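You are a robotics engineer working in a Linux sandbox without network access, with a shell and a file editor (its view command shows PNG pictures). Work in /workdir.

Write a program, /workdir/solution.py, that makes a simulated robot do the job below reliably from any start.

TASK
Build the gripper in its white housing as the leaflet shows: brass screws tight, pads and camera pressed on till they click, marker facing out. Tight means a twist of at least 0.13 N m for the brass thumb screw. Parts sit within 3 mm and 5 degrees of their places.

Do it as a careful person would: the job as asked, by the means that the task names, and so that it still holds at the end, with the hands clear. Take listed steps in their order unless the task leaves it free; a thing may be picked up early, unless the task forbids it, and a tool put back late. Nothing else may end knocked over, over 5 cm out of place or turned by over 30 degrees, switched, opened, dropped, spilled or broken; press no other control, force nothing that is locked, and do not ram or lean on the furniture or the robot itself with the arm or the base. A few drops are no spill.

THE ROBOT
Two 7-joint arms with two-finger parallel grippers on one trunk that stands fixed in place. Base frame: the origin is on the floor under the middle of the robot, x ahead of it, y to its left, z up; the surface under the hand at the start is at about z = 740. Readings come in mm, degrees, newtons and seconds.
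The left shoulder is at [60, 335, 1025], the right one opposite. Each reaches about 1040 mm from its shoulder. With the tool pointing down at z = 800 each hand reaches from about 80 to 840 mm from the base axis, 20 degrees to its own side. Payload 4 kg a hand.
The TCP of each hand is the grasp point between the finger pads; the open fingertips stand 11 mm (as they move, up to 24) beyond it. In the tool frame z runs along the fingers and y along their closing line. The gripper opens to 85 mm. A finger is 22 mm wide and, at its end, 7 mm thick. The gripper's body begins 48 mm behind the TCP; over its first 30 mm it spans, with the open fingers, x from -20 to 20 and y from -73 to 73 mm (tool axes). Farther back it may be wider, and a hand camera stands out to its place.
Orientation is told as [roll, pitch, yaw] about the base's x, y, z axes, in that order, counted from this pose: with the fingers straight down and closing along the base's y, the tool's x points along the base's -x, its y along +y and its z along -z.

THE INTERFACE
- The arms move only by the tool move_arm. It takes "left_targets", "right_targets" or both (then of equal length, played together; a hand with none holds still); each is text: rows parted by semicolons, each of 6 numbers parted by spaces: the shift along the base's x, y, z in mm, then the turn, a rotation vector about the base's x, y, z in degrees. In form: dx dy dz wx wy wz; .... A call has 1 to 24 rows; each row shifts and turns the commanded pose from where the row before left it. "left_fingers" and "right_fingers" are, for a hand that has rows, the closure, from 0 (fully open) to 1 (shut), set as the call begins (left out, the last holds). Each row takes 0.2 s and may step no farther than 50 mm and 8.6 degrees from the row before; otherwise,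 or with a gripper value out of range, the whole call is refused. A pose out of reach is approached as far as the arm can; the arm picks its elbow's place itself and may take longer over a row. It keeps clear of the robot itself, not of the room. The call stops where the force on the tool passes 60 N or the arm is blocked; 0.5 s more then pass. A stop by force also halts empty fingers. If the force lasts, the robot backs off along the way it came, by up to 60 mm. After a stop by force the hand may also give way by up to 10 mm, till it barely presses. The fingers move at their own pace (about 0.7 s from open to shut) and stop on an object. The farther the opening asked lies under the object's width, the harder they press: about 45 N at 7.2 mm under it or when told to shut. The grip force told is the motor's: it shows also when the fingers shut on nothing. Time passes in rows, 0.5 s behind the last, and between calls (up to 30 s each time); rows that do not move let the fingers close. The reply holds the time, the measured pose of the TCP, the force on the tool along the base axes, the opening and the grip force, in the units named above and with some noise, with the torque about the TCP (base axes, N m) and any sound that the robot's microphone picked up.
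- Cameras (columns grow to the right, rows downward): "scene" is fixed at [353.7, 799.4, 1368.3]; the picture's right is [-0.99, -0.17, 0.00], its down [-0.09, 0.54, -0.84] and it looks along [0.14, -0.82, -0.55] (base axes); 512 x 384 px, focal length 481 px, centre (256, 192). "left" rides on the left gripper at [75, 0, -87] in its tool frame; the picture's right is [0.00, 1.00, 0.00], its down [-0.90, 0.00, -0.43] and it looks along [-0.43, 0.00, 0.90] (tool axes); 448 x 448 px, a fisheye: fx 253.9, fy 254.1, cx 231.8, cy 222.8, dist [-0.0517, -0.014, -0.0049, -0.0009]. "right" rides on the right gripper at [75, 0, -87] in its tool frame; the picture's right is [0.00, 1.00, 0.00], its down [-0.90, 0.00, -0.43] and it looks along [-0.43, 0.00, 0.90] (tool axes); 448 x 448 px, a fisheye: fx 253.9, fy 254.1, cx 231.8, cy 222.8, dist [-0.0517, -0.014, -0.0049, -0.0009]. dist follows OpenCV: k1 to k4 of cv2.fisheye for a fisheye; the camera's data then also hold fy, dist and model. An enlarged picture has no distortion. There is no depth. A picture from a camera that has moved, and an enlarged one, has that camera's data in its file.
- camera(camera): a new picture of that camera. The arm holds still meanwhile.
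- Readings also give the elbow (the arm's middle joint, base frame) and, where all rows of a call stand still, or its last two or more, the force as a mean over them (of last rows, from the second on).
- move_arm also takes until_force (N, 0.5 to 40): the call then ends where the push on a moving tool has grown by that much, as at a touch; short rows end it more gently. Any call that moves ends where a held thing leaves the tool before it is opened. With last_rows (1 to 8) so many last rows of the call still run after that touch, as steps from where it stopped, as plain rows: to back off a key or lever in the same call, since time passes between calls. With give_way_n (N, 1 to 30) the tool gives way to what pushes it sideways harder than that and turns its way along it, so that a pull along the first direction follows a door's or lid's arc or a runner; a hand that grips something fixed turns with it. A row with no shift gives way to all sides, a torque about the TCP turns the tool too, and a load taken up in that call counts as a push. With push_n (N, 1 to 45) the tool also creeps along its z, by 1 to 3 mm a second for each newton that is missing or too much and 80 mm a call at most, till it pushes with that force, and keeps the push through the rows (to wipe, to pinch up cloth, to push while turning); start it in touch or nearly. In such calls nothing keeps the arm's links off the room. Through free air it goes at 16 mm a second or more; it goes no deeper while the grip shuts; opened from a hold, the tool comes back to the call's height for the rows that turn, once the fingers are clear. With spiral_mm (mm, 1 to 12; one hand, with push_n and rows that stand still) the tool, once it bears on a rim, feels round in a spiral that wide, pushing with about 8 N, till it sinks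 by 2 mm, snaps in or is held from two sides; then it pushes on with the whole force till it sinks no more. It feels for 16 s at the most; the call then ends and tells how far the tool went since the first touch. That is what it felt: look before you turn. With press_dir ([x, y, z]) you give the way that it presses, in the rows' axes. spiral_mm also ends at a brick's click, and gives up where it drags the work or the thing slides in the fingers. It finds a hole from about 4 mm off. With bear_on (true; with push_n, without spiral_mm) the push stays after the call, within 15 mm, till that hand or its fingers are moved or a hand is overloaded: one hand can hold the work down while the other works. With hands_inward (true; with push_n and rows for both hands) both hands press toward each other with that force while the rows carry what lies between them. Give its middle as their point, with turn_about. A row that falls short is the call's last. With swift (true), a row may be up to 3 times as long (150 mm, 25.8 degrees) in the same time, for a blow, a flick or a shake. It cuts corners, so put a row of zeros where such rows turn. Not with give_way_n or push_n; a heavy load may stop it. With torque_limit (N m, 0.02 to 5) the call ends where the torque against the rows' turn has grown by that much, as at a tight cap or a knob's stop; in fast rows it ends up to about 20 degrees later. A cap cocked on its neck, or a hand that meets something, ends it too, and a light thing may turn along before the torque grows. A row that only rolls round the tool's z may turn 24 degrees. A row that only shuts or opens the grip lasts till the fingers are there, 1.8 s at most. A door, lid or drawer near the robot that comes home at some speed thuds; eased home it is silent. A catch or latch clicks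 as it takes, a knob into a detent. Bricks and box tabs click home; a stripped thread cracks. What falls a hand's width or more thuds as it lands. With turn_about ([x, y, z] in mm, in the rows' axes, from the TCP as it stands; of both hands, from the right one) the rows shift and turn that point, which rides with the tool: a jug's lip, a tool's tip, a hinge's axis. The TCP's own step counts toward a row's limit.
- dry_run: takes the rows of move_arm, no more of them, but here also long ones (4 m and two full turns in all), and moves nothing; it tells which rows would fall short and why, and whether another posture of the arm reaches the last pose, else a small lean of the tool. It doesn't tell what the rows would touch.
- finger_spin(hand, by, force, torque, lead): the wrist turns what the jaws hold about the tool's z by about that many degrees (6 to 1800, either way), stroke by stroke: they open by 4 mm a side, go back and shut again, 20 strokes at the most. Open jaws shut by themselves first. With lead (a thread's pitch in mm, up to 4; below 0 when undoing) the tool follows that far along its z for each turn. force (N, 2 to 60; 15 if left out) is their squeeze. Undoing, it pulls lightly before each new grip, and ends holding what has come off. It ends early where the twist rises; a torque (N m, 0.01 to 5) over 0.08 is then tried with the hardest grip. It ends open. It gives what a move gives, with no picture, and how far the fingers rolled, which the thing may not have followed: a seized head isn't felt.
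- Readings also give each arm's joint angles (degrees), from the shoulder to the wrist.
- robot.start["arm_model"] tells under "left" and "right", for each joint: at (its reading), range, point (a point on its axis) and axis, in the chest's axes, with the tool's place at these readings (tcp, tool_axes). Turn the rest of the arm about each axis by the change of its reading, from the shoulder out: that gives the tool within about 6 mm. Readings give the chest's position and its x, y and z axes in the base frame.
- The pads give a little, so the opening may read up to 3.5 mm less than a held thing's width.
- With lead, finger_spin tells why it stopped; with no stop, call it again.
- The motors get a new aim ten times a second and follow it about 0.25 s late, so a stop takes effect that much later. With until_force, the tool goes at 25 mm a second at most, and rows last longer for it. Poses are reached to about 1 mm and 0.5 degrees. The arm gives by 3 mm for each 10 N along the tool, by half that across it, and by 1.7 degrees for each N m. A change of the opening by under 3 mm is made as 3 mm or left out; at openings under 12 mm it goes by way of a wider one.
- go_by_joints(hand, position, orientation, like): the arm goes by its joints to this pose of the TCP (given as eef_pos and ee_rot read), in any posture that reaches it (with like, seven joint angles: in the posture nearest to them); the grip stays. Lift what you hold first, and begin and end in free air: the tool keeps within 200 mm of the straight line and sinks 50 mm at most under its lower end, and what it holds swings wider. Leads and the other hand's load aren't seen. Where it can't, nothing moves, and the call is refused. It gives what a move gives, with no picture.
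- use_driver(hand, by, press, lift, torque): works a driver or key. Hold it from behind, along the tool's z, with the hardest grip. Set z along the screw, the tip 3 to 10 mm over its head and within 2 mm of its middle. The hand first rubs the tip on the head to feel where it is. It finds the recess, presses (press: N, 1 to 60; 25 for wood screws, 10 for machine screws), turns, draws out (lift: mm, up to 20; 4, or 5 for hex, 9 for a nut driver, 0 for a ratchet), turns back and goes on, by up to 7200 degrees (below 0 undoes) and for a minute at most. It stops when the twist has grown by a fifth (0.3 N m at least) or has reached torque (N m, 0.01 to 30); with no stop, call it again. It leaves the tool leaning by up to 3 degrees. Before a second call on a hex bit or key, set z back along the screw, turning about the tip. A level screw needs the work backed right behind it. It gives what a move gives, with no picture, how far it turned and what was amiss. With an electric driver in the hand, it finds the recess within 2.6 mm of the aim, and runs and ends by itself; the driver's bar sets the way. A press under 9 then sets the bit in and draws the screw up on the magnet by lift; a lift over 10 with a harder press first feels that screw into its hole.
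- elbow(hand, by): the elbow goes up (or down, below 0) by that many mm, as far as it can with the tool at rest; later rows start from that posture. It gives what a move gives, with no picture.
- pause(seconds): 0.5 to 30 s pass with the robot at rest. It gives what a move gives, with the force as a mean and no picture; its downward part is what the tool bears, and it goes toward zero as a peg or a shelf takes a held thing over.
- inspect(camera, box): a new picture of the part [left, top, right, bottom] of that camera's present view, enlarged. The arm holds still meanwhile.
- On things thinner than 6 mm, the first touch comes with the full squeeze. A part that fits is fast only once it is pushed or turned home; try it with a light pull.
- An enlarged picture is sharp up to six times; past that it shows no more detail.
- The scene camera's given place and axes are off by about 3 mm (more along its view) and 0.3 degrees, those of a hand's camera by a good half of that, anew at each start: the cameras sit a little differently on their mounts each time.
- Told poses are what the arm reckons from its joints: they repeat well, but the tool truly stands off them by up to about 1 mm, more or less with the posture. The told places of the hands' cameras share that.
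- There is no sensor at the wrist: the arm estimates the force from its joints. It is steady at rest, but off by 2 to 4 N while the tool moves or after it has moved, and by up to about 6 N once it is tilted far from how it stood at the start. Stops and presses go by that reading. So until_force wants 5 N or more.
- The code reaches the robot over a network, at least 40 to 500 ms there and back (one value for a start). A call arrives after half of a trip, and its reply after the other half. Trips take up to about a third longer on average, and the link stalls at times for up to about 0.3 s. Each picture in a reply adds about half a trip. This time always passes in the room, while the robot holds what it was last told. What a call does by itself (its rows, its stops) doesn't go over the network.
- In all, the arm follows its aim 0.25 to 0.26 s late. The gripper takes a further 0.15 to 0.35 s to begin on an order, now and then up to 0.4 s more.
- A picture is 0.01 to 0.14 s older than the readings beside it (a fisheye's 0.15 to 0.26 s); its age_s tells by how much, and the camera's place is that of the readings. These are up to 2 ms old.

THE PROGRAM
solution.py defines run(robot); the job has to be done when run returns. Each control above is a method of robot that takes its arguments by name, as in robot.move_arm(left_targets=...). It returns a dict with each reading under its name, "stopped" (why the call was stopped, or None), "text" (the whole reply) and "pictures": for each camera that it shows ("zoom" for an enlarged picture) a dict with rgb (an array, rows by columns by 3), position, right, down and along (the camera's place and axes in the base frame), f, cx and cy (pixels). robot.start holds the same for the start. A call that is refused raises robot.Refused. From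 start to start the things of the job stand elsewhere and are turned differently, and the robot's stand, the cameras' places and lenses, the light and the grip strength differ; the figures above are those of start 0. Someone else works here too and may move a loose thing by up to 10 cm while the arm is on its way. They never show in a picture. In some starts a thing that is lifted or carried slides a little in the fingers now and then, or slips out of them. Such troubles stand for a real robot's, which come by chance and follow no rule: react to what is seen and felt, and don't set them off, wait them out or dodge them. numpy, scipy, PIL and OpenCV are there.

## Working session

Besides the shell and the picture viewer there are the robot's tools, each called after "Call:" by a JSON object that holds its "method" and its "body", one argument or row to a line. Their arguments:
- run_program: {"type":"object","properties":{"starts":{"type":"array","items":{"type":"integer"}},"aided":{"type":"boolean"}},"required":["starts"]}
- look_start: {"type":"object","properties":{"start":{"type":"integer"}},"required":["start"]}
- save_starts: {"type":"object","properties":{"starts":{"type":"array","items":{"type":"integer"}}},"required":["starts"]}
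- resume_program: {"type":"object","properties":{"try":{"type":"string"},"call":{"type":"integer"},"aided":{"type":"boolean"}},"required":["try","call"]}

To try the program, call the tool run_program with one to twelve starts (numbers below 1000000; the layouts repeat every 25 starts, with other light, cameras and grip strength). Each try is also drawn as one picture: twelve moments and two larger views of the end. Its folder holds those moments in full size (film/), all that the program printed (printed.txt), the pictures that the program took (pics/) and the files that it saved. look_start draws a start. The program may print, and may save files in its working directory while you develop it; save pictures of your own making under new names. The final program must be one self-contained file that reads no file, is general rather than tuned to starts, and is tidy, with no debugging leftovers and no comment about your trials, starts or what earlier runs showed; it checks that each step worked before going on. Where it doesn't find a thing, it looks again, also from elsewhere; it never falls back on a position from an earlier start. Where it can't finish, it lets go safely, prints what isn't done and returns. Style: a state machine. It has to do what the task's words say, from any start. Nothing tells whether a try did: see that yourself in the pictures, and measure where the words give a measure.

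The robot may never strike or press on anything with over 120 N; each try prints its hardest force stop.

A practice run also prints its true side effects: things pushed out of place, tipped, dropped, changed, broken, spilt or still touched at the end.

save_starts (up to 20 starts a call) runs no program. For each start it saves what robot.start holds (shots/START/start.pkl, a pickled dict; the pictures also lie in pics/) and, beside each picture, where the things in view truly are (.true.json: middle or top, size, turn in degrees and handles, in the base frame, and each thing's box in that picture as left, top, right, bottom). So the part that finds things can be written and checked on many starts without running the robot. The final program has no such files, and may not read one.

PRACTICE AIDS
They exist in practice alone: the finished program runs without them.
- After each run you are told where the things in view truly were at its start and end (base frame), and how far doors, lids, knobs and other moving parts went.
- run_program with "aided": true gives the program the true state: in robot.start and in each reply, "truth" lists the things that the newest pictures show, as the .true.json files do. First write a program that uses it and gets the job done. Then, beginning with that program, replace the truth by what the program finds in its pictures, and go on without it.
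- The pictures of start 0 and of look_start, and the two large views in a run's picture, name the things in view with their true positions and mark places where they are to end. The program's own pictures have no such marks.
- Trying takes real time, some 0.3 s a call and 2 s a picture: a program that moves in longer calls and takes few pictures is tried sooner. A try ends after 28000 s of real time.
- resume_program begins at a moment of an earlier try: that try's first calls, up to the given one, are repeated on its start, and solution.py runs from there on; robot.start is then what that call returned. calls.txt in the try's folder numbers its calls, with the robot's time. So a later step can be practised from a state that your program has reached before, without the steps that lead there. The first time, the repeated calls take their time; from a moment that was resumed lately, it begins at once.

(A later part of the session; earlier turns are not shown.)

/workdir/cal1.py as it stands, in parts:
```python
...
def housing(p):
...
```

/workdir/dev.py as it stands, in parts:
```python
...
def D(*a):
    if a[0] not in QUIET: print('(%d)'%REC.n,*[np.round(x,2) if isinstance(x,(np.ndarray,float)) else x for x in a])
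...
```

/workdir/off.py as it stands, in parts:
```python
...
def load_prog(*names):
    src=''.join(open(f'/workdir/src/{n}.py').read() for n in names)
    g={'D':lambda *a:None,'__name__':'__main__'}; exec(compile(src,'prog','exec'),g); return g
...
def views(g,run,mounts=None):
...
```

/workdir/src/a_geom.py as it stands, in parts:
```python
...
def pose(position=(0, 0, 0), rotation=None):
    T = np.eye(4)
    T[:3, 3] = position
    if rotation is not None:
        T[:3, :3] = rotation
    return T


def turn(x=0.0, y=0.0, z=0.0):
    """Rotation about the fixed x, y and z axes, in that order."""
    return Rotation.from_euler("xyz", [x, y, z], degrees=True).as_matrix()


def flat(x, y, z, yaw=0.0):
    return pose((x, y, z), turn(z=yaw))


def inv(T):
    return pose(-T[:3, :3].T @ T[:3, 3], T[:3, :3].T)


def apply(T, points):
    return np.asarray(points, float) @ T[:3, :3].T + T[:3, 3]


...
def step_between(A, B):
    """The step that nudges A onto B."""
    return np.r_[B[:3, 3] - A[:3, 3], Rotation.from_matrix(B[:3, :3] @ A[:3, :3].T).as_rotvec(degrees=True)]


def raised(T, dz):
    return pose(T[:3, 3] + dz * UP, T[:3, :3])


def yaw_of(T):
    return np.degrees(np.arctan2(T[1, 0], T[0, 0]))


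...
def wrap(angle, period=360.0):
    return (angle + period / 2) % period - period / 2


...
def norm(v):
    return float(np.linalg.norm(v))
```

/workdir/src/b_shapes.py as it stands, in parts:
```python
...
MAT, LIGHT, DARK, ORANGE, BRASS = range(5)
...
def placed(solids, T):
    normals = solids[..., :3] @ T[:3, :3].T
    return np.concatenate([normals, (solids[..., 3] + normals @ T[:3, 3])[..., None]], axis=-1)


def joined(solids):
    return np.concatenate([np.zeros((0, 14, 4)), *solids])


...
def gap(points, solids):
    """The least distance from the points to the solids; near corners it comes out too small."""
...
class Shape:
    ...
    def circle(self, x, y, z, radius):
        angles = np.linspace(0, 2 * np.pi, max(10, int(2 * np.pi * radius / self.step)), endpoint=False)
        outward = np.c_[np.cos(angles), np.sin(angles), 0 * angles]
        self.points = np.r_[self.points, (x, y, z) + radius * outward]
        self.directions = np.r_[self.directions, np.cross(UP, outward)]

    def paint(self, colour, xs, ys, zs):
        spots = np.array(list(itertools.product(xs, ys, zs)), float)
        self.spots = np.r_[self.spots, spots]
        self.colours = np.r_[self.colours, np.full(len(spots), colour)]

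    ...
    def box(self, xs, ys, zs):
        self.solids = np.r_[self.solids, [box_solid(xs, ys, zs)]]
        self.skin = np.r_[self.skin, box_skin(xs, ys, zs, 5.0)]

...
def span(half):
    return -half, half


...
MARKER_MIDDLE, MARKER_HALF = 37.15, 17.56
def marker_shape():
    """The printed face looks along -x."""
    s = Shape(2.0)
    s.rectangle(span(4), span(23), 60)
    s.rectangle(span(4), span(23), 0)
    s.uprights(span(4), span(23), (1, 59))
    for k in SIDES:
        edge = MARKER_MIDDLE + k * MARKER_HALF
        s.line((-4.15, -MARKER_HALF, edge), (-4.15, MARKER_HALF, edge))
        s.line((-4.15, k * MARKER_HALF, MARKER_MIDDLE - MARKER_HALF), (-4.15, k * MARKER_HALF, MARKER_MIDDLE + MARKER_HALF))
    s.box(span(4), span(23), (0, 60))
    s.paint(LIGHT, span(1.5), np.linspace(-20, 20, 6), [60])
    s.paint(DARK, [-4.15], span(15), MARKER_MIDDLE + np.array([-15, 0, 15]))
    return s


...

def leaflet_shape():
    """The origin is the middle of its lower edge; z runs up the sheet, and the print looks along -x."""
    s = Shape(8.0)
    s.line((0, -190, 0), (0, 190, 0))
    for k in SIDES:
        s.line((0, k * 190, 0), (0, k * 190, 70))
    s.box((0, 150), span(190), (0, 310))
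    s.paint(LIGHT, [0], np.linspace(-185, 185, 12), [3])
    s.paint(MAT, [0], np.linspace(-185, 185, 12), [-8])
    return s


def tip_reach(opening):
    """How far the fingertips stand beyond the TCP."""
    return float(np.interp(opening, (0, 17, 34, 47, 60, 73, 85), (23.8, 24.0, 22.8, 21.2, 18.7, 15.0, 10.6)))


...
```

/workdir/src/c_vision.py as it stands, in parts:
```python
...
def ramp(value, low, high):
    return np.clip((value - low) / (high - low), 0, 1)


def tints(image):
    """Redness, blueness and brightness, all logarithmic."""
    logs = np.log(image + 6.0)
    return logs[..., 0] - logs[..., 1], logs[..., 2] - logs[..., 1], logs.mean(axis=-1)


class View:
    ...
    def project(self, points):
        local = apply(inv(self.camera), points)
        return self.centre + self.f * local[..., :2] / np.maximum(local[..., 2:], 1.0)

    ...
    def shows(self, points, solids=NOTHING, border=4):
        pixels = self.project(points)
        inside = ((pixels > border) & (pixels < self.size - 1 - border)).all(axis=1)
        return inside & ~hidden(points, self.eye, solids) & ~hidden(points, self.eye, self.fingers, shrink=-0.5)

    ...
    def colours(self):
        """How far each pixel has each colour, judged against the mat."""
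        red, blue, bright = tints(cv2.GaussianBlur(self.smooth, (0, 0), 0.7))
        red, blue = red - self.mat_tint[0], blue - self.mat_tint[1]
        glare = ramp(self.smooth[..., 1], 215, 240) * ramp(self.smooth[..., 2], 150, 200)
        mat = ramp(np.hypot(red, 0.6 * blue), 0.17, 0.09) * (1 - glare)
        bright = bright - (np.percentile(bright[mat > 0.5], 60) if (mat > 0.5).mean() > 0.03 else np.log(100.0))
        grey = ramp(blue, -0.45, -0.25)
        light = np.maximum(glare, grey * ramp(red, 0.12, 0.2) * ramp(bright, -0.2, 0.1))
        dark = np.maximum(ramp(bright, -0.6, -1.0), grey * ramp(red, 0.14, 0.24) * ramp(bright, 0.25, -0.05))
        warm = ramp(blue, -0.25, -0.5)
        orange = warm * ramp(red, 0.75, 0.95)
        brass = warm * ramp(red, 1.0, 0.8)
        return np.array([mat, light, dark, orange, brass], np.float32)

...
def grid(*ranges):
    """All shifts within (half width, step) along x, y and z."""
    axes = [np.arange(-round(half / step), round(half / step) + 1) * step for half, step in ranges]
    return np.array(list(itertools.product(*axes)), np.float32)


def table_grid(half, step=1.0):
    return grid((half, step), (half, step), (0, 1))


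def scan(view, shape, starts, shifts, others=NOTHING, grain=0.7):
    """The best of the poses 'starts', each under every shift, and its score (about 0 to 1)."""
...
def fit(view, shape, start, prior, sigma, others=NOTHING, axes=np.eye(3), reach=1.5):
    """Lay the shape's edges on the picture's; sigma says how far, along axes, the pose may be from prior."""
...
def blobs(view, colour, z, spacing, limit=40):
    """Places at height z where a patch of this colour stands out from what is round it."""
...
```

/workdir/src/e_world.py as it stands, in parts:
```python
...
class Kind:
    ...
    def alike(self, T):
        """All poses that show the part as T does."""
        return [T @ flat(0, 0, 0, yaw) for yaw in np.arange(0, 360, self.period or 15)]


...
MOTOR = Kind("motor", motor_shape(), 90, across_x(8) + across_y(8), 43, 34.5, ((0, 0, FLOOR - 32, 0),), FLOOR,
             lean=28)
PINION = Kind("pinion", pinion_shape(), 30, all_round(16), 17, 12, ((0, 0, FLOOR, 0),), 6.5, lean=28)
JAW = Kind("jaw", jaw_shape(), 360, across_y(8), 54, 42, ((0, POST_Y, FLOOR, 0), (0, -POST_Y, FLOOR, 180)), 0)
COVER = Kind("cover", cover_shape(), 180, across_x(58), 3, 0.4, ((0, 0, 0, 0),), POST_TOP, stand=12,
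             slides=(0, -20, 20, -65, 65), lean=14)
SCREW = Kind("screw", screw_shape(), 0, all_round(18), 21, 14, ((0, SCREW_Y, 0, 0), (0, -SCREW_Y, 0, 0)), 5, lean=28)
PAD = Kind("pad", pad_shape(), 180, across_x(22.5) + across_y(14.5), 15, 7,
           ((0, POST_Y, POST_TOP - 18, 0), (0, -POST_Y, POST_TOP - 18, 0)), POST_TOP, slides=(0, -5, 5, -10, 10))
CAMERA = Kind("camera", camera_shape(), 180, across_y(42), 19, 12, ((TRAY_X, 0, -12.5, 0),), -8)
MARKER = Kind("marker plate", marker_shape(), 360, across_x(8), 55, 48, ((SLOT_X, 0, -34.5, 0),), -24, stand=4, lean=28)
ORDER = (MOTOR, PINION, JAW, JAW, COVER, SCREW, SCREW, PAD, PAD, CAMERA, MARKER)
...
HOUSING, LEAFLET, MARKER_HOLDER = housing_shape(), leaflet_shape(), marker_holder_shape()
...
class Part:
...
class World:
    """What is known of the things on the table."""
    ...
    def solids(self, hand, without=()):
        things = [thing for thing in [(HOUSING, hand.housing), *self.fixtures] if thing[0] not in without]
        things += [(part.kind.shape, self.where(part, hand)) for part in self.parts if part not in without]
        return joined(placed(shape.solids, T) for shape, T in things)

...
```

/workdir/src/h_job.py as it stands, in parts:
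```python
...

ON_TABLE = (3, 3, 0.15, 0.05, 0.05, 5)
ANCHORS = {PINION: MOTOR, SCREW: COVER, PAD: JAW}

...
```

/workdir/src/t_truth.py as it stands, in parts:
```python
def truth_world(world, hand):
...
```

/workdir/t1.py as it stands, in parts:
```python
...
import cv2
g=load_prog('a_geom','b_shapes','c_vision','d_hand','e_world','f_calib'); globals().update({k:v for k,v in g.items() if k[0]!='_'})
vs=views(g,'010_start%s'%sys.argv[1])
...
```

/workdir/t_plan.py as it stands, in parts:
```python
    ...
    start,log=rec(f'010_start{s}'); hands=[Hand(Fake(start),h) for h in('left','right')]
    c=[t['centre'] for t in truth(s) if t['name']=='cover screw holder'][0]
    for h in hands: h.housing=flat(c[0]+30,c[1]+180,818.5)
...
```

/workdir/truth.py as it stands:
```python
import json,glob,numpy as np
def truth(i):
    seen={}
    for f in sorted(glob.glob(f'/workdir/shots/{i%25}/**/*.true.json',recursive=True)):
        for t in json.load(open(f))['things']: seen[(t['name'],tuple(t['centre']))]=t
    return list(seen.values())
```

View /workdir/my/m.png

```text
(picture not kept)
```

```bash
cd /workdir && cat > t2.py <<'E'
from off import *
import cv2
from truth import truth
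g=load_prog('a_geom','b_shapes','c_vision','d_hand','e_world','f_calib'); globals().update({k:v for k,v in g.items() if k[0]!='_'})
out=[]
for s in range(12):
    vs=views(g,'010_start%d'%s)
    c=[t['centre'] for t in truth(s) if t['name']=='cover screw holder'][0]; H=flat(c[0]+30,c[1]+180,740)
    X,Y=np.meshgrid(np.arange(330,-400,-2.),np.arange(440,-440,-2.),indexing='ij')
    P=apply(H,np.c_[X.ravel(),Y.ravel(),0*X.ravel()])
    m=np.full(len(P),-1.)
    for v in vs[1:]:
        uv=v.project(P); ok=((uv>1)&(uv<446)).all(1); u,w=np.round(uv[ok]).astype(int).T
        m[ok]=np.maximum(m[ok],v.colours[MAT][w,u])
    im=np.repeat((np.clip(m,0,1)*255).astype(np.uint8).reshape(X.shape)[...,None],3,2); im[m.reshape(X.shape)<0]=(120,0,0)
    for t in truth(s):
        p=np.array(t['centre'][:2])-H[:2,3]; cv2.circle(im,(int((440-p[1])/2),int((330-p[0])/2)),2,(0,0,255),-1)
    cv2.putText(im,'%d %d %d'%(s,H[0,3],H[1,3]),(2,14),0,.5,(0,255,255)); out.append(im)
cv2.imwrite('my/m.png',np.vstack([np.hstack(out[i*3:i*3+3]) for i in range(4)]))
E
python3 t2.py
```

```text
(no output)
```

View /workdir/my/m.png

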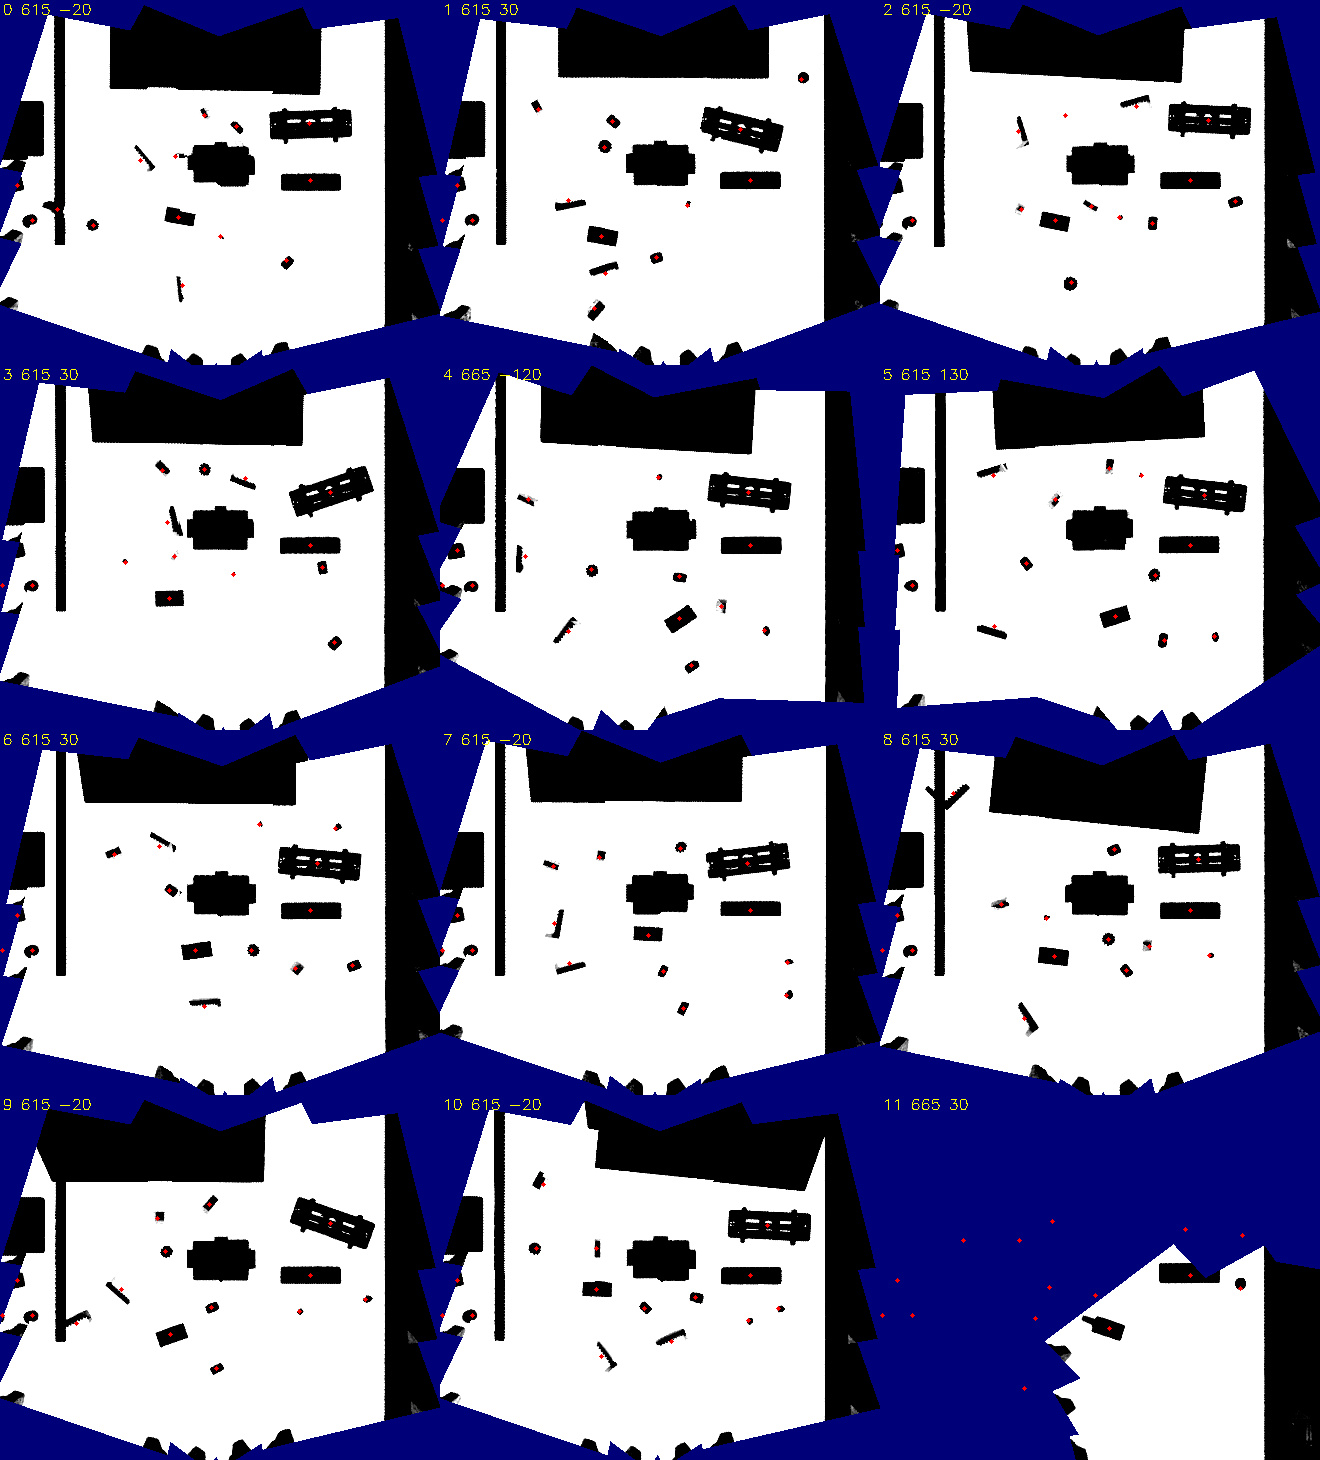

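```bash
cd /workdir && cat > t3.py <<'E'
from off import *
import cv2
from truth import truth
g=load_prog('a_geom','b_shapes','c_vision','d_hand','e_world','f_calib','t_truth'); globals().update({k:v for k,v in g.items() if k[0]!='_'})
S={}
for s in range(11):
    vs=views(g,'010_start%d'%s)[1:]
    c=[t['centre'] for t in truth(s) if t['name']=='cover screw holder'][0]
    class h: housing=flat(c[0]+30,c[1]+180,818.5)
    os.environ['START']=str(s); w=World(); truth_world(w,h)
    for p in w.parts:
        for v in vs:
            sh=p.kind.shape; others=w.solids(h,without=[p])
            if v.shows(apply(p.pose,sh.skin),others).mean()<0.95: continue
            sc,T=scan(v,sh,[p.pose],table_grid(4,.7),others,grain=.7)
            f=fit(v,sh,T,T,(3,3,.15,.05,.05,5),others,reach=1.5)
            wd=apply(f.pose,sh.spots); seen=v.shows(wd,placed(sh.solids,f.pose)); u,vv=np.round(v.project(wd[seen])).astype(int).T
            r,b,br=tints(v.smooth[vv,u]); 
            S.setdefault(p.kind.name,[]).append((sc,f.support,f.colour,f.count,np.median(r)-v.mat_tint[0],np.median(b)-v.mat_tint[1]))
np.set_printoptions(precision=2,suppress=True,linewidth=170)
for k,a in S.items():
    a=np.array(a); print(k,len(a)); print(np.percentile(a,[0,10,50,100],axis=0).T.round(2).tolist())
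E
python3 t3.py
```

```text
motor 29
[[0.9, 0.94, 1.0, 1.1], [0.58, 0.64, 0.74, 0.91], [0.73, 0.83, 0.89, 1.0], [150.0, 152.4, 183.0, 183.0], [0.19, 0.22, 0.27, 0.27], [0.03, 0.04, 0.06, 0.18]]
pinion 34
[[0.74, 0.81, 0.94, 1.06], [0.57, 0.68, 0.74, 0.88], [0.33, 0.41, 1.0, 1.0], [105.0, 110.3, 116.0, 120.0], [0.24, 0.26, 0.47, 0.51], [-0.97, -0.93, -0.86, -0.01]]
jaw 45
[[0.94, 0.98, 1.03, 1.09], [0.64, 0.74, 0.82, 0.94], [0.99, 1.0, 1.0, 1.0], [127.0, 136.0, 200.0, 211.0], [0.19, 0.22, 0.26, 0.28], [0.02, 0.04, 0.07, 0.17]]
cover 21
[[0.81, 0.89, 0.94, 0.99], [0.47, 0.61, 0.79, 0.99], [0.84, 0.9, 0.94, 0.98], [230.0, 236.0, 243.0, 243.0], [0.23, 0.23, 0.24, 0.24], [0.1, 0.1, 0.11, 0.11]]
pad 64
[[0.73, 0.85, 0.92, 1.04], [0.64, 0.73, 0.88, 1.0], [0.3, 0.42, 0.59, 0.86], [54.0, 63.0, 99.0, 99.0], [0.8, 0.86, 0.91, 0.97], [-0.79, -0.75, -0.67, -0.52]]
screw 55
[[0.68, 0.82, 1.07, 1.12], [0.62, 0.66, 0.83, 1.0], [0.0, 0.3, 1.0, 1.0], [68.0, 70.0, 83.0, 87.0], [0.18, 0.22, 0.49, 0.53], [-1.07, -1.03, -0.96, 0.14]]
camera 29
[[0.93, 0.95, 1.0, 1.06], [0.62, 0.72, 0.88, 0.98], [0.89, 0.9, 0.95, 1.0], [137.0, 140.0, 175.0, 180.0], [0.2, 0.22, 0.26, 0.27], [0.06, 0.06, 0.09, 0.11]]
```

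```bash
cd /workdir && python3 - <<'E'
p='src/c_vision.py'; s=open(p).read()
s=s.replace("orange = warm * ramp(red, 0.75, 0.95)","orange = warm * ramp(red, 0.58, 0.72)").replace("brass = warm * ramp(red, 1.0, 0.8)","brass = warm * ramp(red, 0.76, 0.62)")
open(p,'w').write(s)
p='src/b_shapes.py'; s=open(p).read()
a=s.index('def leaflet_shape'); b=s.index('def tip_reach')
s=s[:a]+'''LEAFLET_HALF, LEAFLET_LEAN = 210.0, 30.0


def leaflet_shape():
    """The origin is the middle of its lower edge; z runs up the sheet, and the print looks along -x."""
    s = Shape(8.0)
    s.box((0, 150), span(LEAFLET_HALF), (0, 310))
    return s


'''+s[b:]
s=s.replace('''    s.paint(DARK, [-4.15], span(15), MARKER_MIDDLE + np.array([-15, 0, 15]))
''','''    s.paint(DARK, [-4.15], span(15), MARKER_MIDDLE + np.array([-15, 0, 15]))
    s.paint(LIGHT, [4], span(15), MARKER_MIDDLE + np.array([-15, 0, 15]))
''')
open(p,'w').write(s)
E
cat > src/g_search.py <<'E'


# ----------------------------------------------------------------------------------------------
# Searching pictures of the table for the leaflet and the loose parts.
# ----------------------------------------------------------------------------------------------

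ON_TABLE = (3, 3, 0.15, 0.05, 0.05, 5)
KIT_AREA = ((-340, 230), (-345, 352))
# The colour of the patch that gives a part away, where on the part it is, and how long.
CLUES = {MOTOR: (LIGHT, (0, 0, 32), 28), PINION: (BRASS, (0, 0, 14), 24), JAW: (LIGHT, (-19, -27, 10), 62),
         COVER: (DARK, (0, 0, 5), 150), SCREW: (BRASS, (0, 0, 24), 18), PAD: (ORANGE, (0, 0, 16), 22),
         CAMERA: (DARK, (0, 0, 18), 42), MARKER: (LIGHT, (0, 0, 50), 56)}


def find_leaflet(mat):
    """Its lower edge is where a stretch of the right width hides the mat from every view."""
    along = np.linspace(-LEAFLET_HALF + 6, LEAFLET_HALF - 6, 18)
    inside = [(5, y, 0) for y in along] + [(x, y, 0) for x in (12, 22, 32) for y in along[[0, -1]]]
    outside = [(-5, y, 0) for y in along] + [(x, y * 1.06, 0) for x in (6, 14, 22) for y in along[[0, -1]]]
    shifts = grid((90, 2), (200, 4), (0, 1)) + (180, 0, 0)
    best = 0.0, None
    for yaw in range(-16, 17):
        bare, hid = (mat.bare(apply(mat.frame, shifts[:, None] + points @ turn(z=yaw).T)).mean(axis=1)
                     for points in (outside, inside))
        k = (bare - hid).argmax()
        if bare[k] - hid[k] > best[0]:
            best = bare[k] - hid[k], mat.frame @ pose(shifts[k], turn(y=LEAFLET_LEAN, z=yaw))
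    D('leaflet', best[0], best[1][:3, 3], yaw_of(best[1]))
    return best[1] if best[0] > 0.6 else None


def hunches(view, kind, frame, solids):
    """Poses on the table at which the kind of part may stand in this view."""
    colour, spot, length = CLUES[kind]
    table = frame[2, 3] + kind.stand
    turns = np.arange(0, kind.period or 1, min(300 / length, kind.period / 5) or 1)
    for blob in blobs(view, colour, table + spot[2], min(length, 30 + length / 5)):
        local = apply(inv(frame), blob)
        if any(not low < value < high for value, (low, high) in zip(local, KIT_AREA)) or not view.shows(blob[None], solids)[0]:
            continue
        starts = [flat(*(blob - turn(z=yaw) @ spot), yaw) for yaw in turns]
        score, T = scan(view, kind.shape, starts, table_grid(0.45 * length, 1 + length / 100), solids, grain=1.0)
        if score > 0.62:
            yield T


def merit(view, kind, T, solids):
    """How well the view bears out the part at about T, and the pose that it fits there."""
    found = fit(view, kind.shape, T, T, ON_TABLE, solids, reach=2.0)
    score, _ = scan(view, kind.shape, [found.pose], table_grid(0), solids)
    return (score + found.support) / 2, found.pose


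def find_parts(views, wanted, frame, solids):
    """The likeliest poses for the wanted kinds of part, each in a place of its own."""
    candidates = []
    for kind in dict.fromkeys(wanted):
        tried = []
        for view in views:
            for T in hunches(view, kind, frame, solids):
                if any(norm(step_between(A, B) / (4, 4, 4, 9, 9, 9)) < 1 for A in kind.alike(T) for B in tried):
                    continue
                tried.append(T)
                T = merit(view, kind, T, solids)[1]
                merits = [merit(other, kind, T, solids) for other in views
                          if other.shows(apply(T, kind.shape.skin), solids).mean() > 0.7]
                if merits:
                    worth = [value for value, _ in merits]
                    candidates.append(((max(worth) + np.median(worth)) / 2, kind, max(merits, key=lambda m: m[0])[1]))
    found, wanted = [], list(wanted)
    for worth, kind, T in sorted(candidates, key=lambda candidate: -candidate[0]):
        room = joined([solids] + [placed(part.kind.shape.solids, part.pose) for part in found])
        clear = gap(apply(T, kind.shape.skin), room) > -1
        D('cand', kind.name, worth, T[:2, 3], yaw_of(T), clear, kind in wanted)
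        if kind in wanted and worth > 0.7 and clear:
            wanted.remove(kind)
            found.append(Part(kind, T))
    return found
E
python3 - <<'E'
p='/workdir/src/c_vision.py'; s=open(p).read()
s+='''

class MatMap:
    """Where round the housing some view has shown bare mat."""
    HALF, STEP = 460, 2

    def __init__(self, frame):
        self.frame = frame
        self.cells = apply(frame, table_grid(self.HALF, self.STEP))
        self.seen = np.zeros(len(self.cells), np.float32)

    def add(self, view):
        pixels = np.round(view.project(self.cells)).astype(int)
        inside = ((pixels >= 0) & (pixels < view.size)).all(axis=1)
        u, v = pixels[inside].T
        self.seen[inside] = np.maximum(self.seen[inside], view.colours[MAT][v, u])

    def bare(self, points):
        count = 2 * self.HALF // self.STEP + 1
        cell = np.clip(np.round((apply(inv(self.frame), points) + self.HALF) / self.STEP).astype(int), 0, count - 1)
        return self.seen[cell[..., 0] * count + cell[..., 1]]
'''
open(p,'w').write(s)
p='/workdir/src/h_job.py'; s=open(p).read()
s=s.replace("ON_TABLE = (3, 3, 0.15, 0.05, 0.05, 5)\n","")
open(p,'w').write(s)
E
cat > t3.py <<'E'
from off import *
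import cv2,time
from truth import truth
g=load_prog('a_geom','b_shapes','c_vision','d_hand','e_world','f_calib','g_search','t_truth'); globals().update({k:v for k,v in g.items() if k[0]!='_'})
np.set_printoptions(precision=2,suppress=True,linewidth=170)
for s in map(int,sys.argv[1:]):
    t0=time.time(); L=[]; g['D']=lambda *a:L.append(a)
    vs=views(g,'010_start%d'%s)[1:]
    c=[t['centre'] for t in truth(s) if t['name']=='cover screw holder'][0]
    class h: housing=flat(c[0]+30,c[1]+180,818.5)
    os.environ['START']=str(s); w=World(); truth_world(w,h)
    fr=raised(h.housing,-78.5); mat=MatMap(fr)
    for v in vs: mat.add(v)
    lf=find_leaflet(mat); t1=time.time()
    solids=joined([placed(HOUSING.solids,h.housing),placed(LEAFLET.solids,lf)])
    found=find_parts(vs,ORDER,fr,solids)
    def ok(kind,xy,yaw): return any(p.kind is kind and norm(p.pose[:2,3]-xy)<6 and (kind.period in(0,30) or abs(wrap(yaw_of(p.pose)-yaw,kind.period))<8) for p in w.parts)
    K={k.name:k for k in ORDER}
    print(s,'leaflet %.2f'%L[0][1],L[0][2][:2]-h.housing[:2,3],round(L[0][3]),'found',len(found),'right',sum(ok(p.kind,p.pose[:2,3],yaw_of(p.pose)) for p in found),'%.0f+%.0f s'%(t1-t0,time.time()-t1))
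    o=[]
    for k in K.values():
        C=[a for a in L[1:] if a[1]==k.name]
        good=[a for a in C if ok(k,a[3],a[4])]; bad=[a for a in C if not ok(k,a[3],a[4])]
        gv=[max([a[2] for a in good if norm(a[3]-p.pose[:2,3])<6],default=0) for p in w.parts if p.kind is k]
        o.append('%s %.2f/%.2f%s'%(k.name[:3],min(gv),bad[0][2] if bad else 0,'' if not bad or bad[0][5] else '*'))
    print('   ',' '.join(o),flush=True)
E
(python3 t3.py 0 1 2 3 4 5 > my/a.txt 2>&1 &  python3 t3.py 6 7 8 9 10 > my/b.txt 2>&1; wait); cat my/a.txt my/b.txt
```

```text
0 leaflet 1.00 [150.   8.] -2 found 10 right 9 2+33 s
    mot 0.82/0.52* pin 0.75/0.00 jaw 0.91/0.56 cov 0.95/0.00 scr 0.79/0.69* pad 0.88/0.00 cam 0.83/0.54 mar 0.83/0.93
1 leaflet 1.00 [174.  -8.] -1 found 11 right 11 1+34 s
    mot 0.97/0.53* pin 0.85/0.00 jaw 0.92/0.55* cov 0.83/0.00 scr 0.87/0.68* pad 0.95/0.00 cam 0.91/0.50* mar 0.91/0.85*
2 leaflet 1.00 [174.  52.] -3 found 11 right 11 1+33 s
    mot 0.84/0.50* pin 0.77/0.00 jaw 0.92/0.49 cov 0.95/0.00 scr 0.92/0.54 pad 0.96/0.00 cam 0.97/0.50* mar 0.83/0.67
3 leaflet 1.00 [172.  44.] -2 found 11 right 11 1+33 s
    mot 0.93/0.50* pin 0.86/0.00 jaw 0.93/0.57 cov 0.95/0.00 scr 0.95/0.77* pad 0.93/0.00 cam 0.99/0.56* mar 0.90/0.66
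4 leaflet 1.00 [164.  28.] -4 found 11 right 11 1+40 s
    mot 0.80/0.47 pin 0.88/0.00 jaw 0.90/0.51* cov 0.87/0.00 scr 0.85/0.70* pad 0.91/0.00 cam 0.97/0.47* mar 0.90/0.67*
5 leaflet 1.00 [172.   0.] 3 found 11 right 11 2+39 s
    mot 0.95/0.49* pin 0.85/0.00 jaw 0.89/0.51* cov 0.97/0.00 scr 0.96/0.66* pad 0.95/0.61* cam 0.96/0.55* mar 0.92/0.85*
6 leaflet 1.00 [182.  60.] -1 found 11 right 11 2+32 s
    mot 0.92/0.48 pin 0.86/0.00 jaw 0.97/0.60 cov 0.89/0.00 scr 0.95/0.66* pad 0.98/0.00 cam 0.99/0.57* mar 0.98/0.73*
7 leaflet 1.00 [186.  48.] -1 found 11 right 11 1+35 s
    mot 0.91/0.51* pin 0.89/0.00 jaw 0.97/0.59 cov 0.96/0.57 scr 0.87/0.75* pad 0.85/0.00 cam 1.01/0.54* mar 0.93/0.73*
8 leaflet 1.00 [144.  12.] -7 found 11 right 11 1+31 s
    mot 0.93/0.52* pin 0.87/0.00 jaw 0.95/0.51* cov 0.97/0.00 scr 0.97/0.63 pad 0.97/0.00 cam 0.95/0.55* mar 0.97/0.89*
9 leaflet 0.96 [154. 128.] 0 found 11 right 11 1+34 s
    mot 0.88/0.51* pin 0.90/0.00 jaw 0.93/0.56 cov 0.80/0.00 scr 0.93/0.70* pad 0.88/0.00 cam 0.92/0.55* mar 0.95/0.94*
10 leaflet 1.00 [160. -80.] -7 found 11 right 11 1+39 s
    mot 0.92/0.50* pin 0.81/0.00 jaw 0.91/0.48 cov 0.84/0.00 scr 0.91/0.71* pad 0.83/0.00 cam 0.95/0.58* mar 0.99/0.85*
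```

```bash
cd /workdir && cat >> t3.py <<'E'
    if os.environ.get('V'):
        for a in L[1:]:
            if a[2]>0.66: print(a[1],round(a[2],2),a[3],round(a[4]),a[5:],ok(K[a[1]],a[3],a[4]))
        for p in w.parts: print(p.kind.name,p.pose[:2,3])
E
V=1 python3 t3.py 0
```

```text
0 leaflet 1.00 [150.   8.] -2 found 10 right 9 2+43 s
    mot 0.82/0.52* pin 0.75/0.00 jaw 0.91/0.56 cov 0.95/0.00 scr 0.79/0.69* pad 0.88/0.00 cam 0.83/0.54 mar 0.83/0.93
cover 0.95 [ 695.02 -199.05] 2 (np.True_, True) True
marker plate 0.93 [380.43  64.46] -84 (True, True) False
jaw 0.91 [404.41  48.43] -84 (np.False_, True) True
jaw 0.91 [598.3  127.24] 130 (np.True_, True) True
pad 0.9 [689.26 -52.53] 44 (np.True_, True) True
pad 0.88 [ 420.45 -153.88] 134 (True, True) True
screw 0.84 [634.25  67.75] -5 (np.True_, True) True
camera 0.83 [529.41 306.87] 162 (True, True) True
marker plate 0.83 [511.34  62.03] -11 (True, False) True
motor 0.82 [717.35  10.84] 30 (np.True_, True) True
screw 0.79 [468.3  -22.09] -2 (True, True) True
pinion 0.75 [496.8  233.16] 15 (np.True_, True) True
screw 0.73 [474.6  -22.22] 2 (np.True_, False) True
marker plate 0.71 [510.38  65.7 ] -9 (True, False) True
marker plate 0.7 [ 570.49 -181.31] 0 (True, False) False
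cover 0.69 [ 694.9  -194.93] 2 (np.True_, False) True
screw 0.69 [494.75 232.23] -2 (np.False_, False) False
screw 0.68 [636.71  69.85] -4 (np.True_, False) True
marker plate 0.67 [ 570.47 -164.51] 0 (np.True_, False) False
pad 0.66 [694.01 -54.08] 46 (np.False_, False) True
motor [714.  12.]
pinion [494. 233.]
jaw [597.85 129.16]
jaw [402.74  49.37]
cover [ 699. -199.]
marker plate [510.  63.]
pad [ 424. -153.]
pad [693. -52.]
screw [472. -20.]
screw [633.  70.]
camera [526. 306.]
```

```bash
cd /workdir && for r in 014 015 016 017 018; do echo == $r; sed -n '/^RESUME=/,$p' runs/${r}_start7/solution.py | tail -n +2 | head -30 | cut -c1-220 > my/x_$r.py; wc -l < runs/${r}_start7/printed.txt; done; cat my/x_014.py; cat my/x_017.py my/x_018.py; cut -c1-200 runs/017_start7/printed.txt | tail -22;  cut -c1-200 runs/018_start7/printed.txt | tail -22
```

```text
== 014
13
== 015
13
== 016
12
== 017
12
== 018
31
def HOOK(job):
    h=job.plan.hand
    if job.part.kind is SCREW:
        if job.height()>-1: h.lower(6); D('more',job.offset())
        h.set_opening(27); h.go(raised(h.aim,16),6)
        S=job.housing@flat(0,-72,0)
        def see():
            v=h.look(apply(S,(0,0,15)),22); T=S
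            sc,T=scan(v,SCREW.shape,[S],grid((0,1),(0,1),(7,.25)),grain=.3)
            f=fit(v,SCREW.shape,T,T,(.3,.3,2,2,2,.1),reach=1); SHOW(v,[(SCREW.shape,f.pose)]); D('screw',f.support,step_between(S,f.pose))
        see()
        at=lambda yaw,z: S@pose((0,0,z+tip_reach(18)),tool_rotation(yaw))
        h.go(at(-35,30)); h.go(at(-35,13.5),4,until_force=7)
        out=[]
        for i in range(24):
            h.play([STILL]*4,15.5); t0=h.torque[2]; sq=h.squeeze; o=h.opening
            r=h.play([np.array([0,0,-0.2,0,0,-22.])]*5); t1=h.torque[2]
            out.append('%d: %.0fN %.1f t %.2f %.2f fz %.0f'%(i,sq,o,t0,t1,h.force[2]))
            h.play([STILL]*4+[np.array([0,0,0.2,0,0,22.])]*5,25)
            if i in(1,12,23): see()
        print(' | '.join(out))
        raise Stop()
def insert(job):
    REC.base=313
    h=job.plan.hand; h.note(REC.start); h.aim=h.tool.copy()
    for tq in (0.5,0.3,0.2,0.15):
        y=tool_yaw(h.tool)
        r=h.call('finger_spin',hand=h.side,by=40,force=60,torque=tq); D('yaw',y,tool_yaw(h.tool),r['clock'],h.squeeze)
        h.aim=h.tool.copy(); h.play([np.array([0,0,0,0,0,wrap(y-tool_yaw(h.tool))/6])]*6)
    h.set_opening(0); f0=h.force[2]; out=[]
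    for i in range(8):
        h.play([shift(z=1.5)]); out.append('%.1f %.1f'%(h.tool[2,3],h.force[2]-f0))
    print(out,h.opening)
    raise Stop()
Job.insert=insert
ORDER=tuple(k for k in ORDER if k is not SCREW)
def HOOK(job):
    h=job.plan.hand; k=job.part.kind
    if k in(PAD,CAMERA,MARKER):
        for f in (6,10,14):
            h.lower(8,force=f,step=1); D('more',f,job.offset(),h.force)
   [314] finger {'hand': 'right', 'by': 40, 'force': 60, 'torque': 0.5} [615.9, -92.7, 856.8] [0.2, 0.8, 0.2] 27.5 fingers rolled: 40.0 | strokes: 1
(314) yaw -34.9 -74.6 579.2 0.0
   [316] finger {'hand': 'right', 'by': 40, 'force': 60, 'torque': 0.3} [616.1, -93.4, 857.1] [0.4, -0.3, -0.1] 27.5 fingers rolled: 40.0 | strokes: 1
(316) yaw -35.0 -75.3 587.6 0.0
   [318] finger {'hand': 'right', 'by': 40, 'force': 60, 'torque': 0.2} [616.1, -93.2, 857.3] [-1.2, -0.5, 0.2] 26.7 fingers rolled: 40.0 | strokes: 1
(318) yaw -34.6 -74.7 597.2 0.1
   [320] finger {'hand': 'right', 'by': 40, 'force': 60, 'torque': 0.15} [616.5, -93.4, 857.3] [-0.4, 0.1, 0.3] 26.7 fingers rolled: 2.0 | strokes: 2 | stopped: the twist at the wrist rose to the torq
(320) yaw -34.4 -44.5 612.5 0.1
   [331] move_a {} [617.4, -92.9, 871.1] [0.3, -0.1, 1.6] 0.0 stopped in row 1 (right hand): the held thing left the tool; the commanded pose is now the measured one
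['857.1 -4.0', '857.1 -7.3', '857.1 -12.6', '857.1 -14.7', '857.2 -17.3', '857.8 -17.9', '860.1 -18.0', '871.1 1.4'] 0.0
STOP
real 38 s, cpu 0 s
(218) more 10 [ 1.32 -0.8   0.44  0.04 -0.1   0.13] [1.1 0.3 2.4]
(219) more 14 [ 1.54 -1.01  0.03 -0.16 -0.5   0.13] [ 0.7  1.3 12.6]
real 30 s, cpu 1 s
Traceback (most recent call last):
  File "solution.py", line 1341, in run
    job=Job.__new__(Job); job.__dict__.update(FRESH()); job.__dict__.update(_load(b)); job.run(getattr(job,name))
                                                                                       ~~~~~~~^^^^^^^^^^^^^^^^^^^
  File "solution.py", line 1111, in run
    state = state()
  File "solution.py", line 1242, in release
    hand.go(hand.within_reach(raised(hand.aim, part.kind.height - part.kind.tip_z + 15)), 8.0)
    ~~~~~~~^^^^^^^^^^^^^^^^^^^^^^^^^^^^^^^^^^^^^^^^^^^^^^^^^^^^^^^^^^^^^^^^^^^^^^^^^^^^^^^^^^^
  File "solution.py", line 778, in go
    self.follow(self.between(self.aim, goal, step), opening, **options)
    ~~~~~~~~~~~^^^^^^^^^^^^^^^^^^^^^^^^^^^^^^^^^^^^^^^^^^^^^^^^^^^^^^^^
  File "solution.py", line 775, in follow
    raise Trouble(f"the {self.side} hand fell short of its goal")
<run_path>.Trouble: the left hand fell short of its goal
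```

```bash
cd /workdir && grep -h "N 1" runs/014_start7/printed.txt | cut -c1-1000; grep screw runs/014_start7/printed.txt | cut -c1-200; head -14 my/x_016.py; cut -c1-400 runs/016_start7/printed.txt | tail -10
```

```text
0: 5N 18.1 t 0.05 0.13 fz 3 | 1: 5N 18.1 t 0.08 0.14 fz 2 | 2: 6N 18.1 t 0.20 0.21 fz 1 | 3: 6N 18.1 t 0.09 0.17 fz 2 | 4: 6N 17.6 t 0.07 0.06 fz 2 | 5: 6N 17.6 t 0.13 0.01 fz 2 | 6: 6N 17.6 t -0.14 0.10 fz 1 | 7: 6N 17.6 t 0.05 -0.01 fz 2 | 8: 6N 17.6 t 0.08 -0.03 fz 2 | 9: 5N 17.6 t 0.13 0.03 fz 3 | 10: 5N 17.6 t 0.11 0.02 fz 1 | 11: 6N 17.6 t 0.00 0.07 fz 1 | 12: 6N 17.6 t 0.07 0.08 fz 1 | 13: 6N 17.6 t 0.06 0.03 fz 1 | 14: 6N 17.6 t -0.02 0.00 fz 2 | 15: 6N 17.6 t 0.07 0.01 fz 2 | 16: 5N 17.6 t 0.03 0.10 fz 3 | 17: 6N 17.6 t -0.04 -0.04 fz 3 | 18: 6N 17.6 t 0.00 0.18 fz 1 | 19: 6N 17.6 t 0.11 0.03 fz 2 | 20: 6N 18.1 t -0.03 -0.03 fz 1 | 21: 6N 18.1 t 0.09 0.13 fz 1 | 22: 5N 18.1 t -0.04 0.06 fz 4 | 23: 6N 18.1 t 0.03 0.07 fz 2
(233) screw 0.49 [-0.86  0.44 -0.01 -0.91  2.36  0.  ]
(243) screw 0.36 [-0.2   0.48 -1.88  1.07 -1.14  0.  ]
(278) screw 0.41 [-0.29  0.39 -4.31  1.3  -1.31  0.  ]
(313) screw 0.43 [-0.21  0.21 -6.16  1.28 -1.1   0.  ]
def insert(job):
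    REC.base=313
    h=job.plan.hand; h.note(REC.start); h.aim=h.tool.copy()
    for rate,n in ((1,10),(1,10),(2,5),(2,10),(4,5),(4,5),(0.5,10),(0.5,10),(8,3),(8,3)):
        h.set_opening(0); t0=h.torque[2]; sq=h.squeeze
        h.play([np.array([0,0,0,0,0,-rate])]*n); t1=h.torque[2]
        h.rest(); t2=h.torque[2]; h.rest(); t3=h.torque[2]
        h.set_opening(25); t4=h.torque[2]
        D(rate,n,sq,np.array([t0,t1,t2,t3,t4]),'twist',t1-t4,t2-t4)
        h.play([np.array([0,0,0,0,0,rate*n/2])]*2)
    raise Stop()
Job.insert=insert
(336) 2 5 29.8 [ 0.04  0.08  0.03  0.03 -0.01] twist 0.09 0.04
(344) 2 10 29.8 [0.11 0.25 0.2  0.19 0.13] twist 0.12 0.07
(352) 4 5 29.8 [0.06 0.14 0.1  0.09 0.03] twist 0.11 0.07
(360) 4 5 29.9 [0.1  0.25 0.22 0.17 0.13] twist 0.12 0.09
(368) 0.5 10 29.5 [0.17 0.26 0.23 0.21 0.15] twist 0.11 0.08
(376) 0.5 10 30.0 [0.01 0.18 0.17 0.16 0.09] twist 0.09 0.08
(384) 8 3 29.3 [0.09 0.12 0.06 0.04 0.07] twist 0.05 -0.01
(392) 8 3 30.1 [ 0.05  0.06  0.01  0.03 -0.14] twist 0.2 0.15
STOP
real 82 s, cpu 0 s
```

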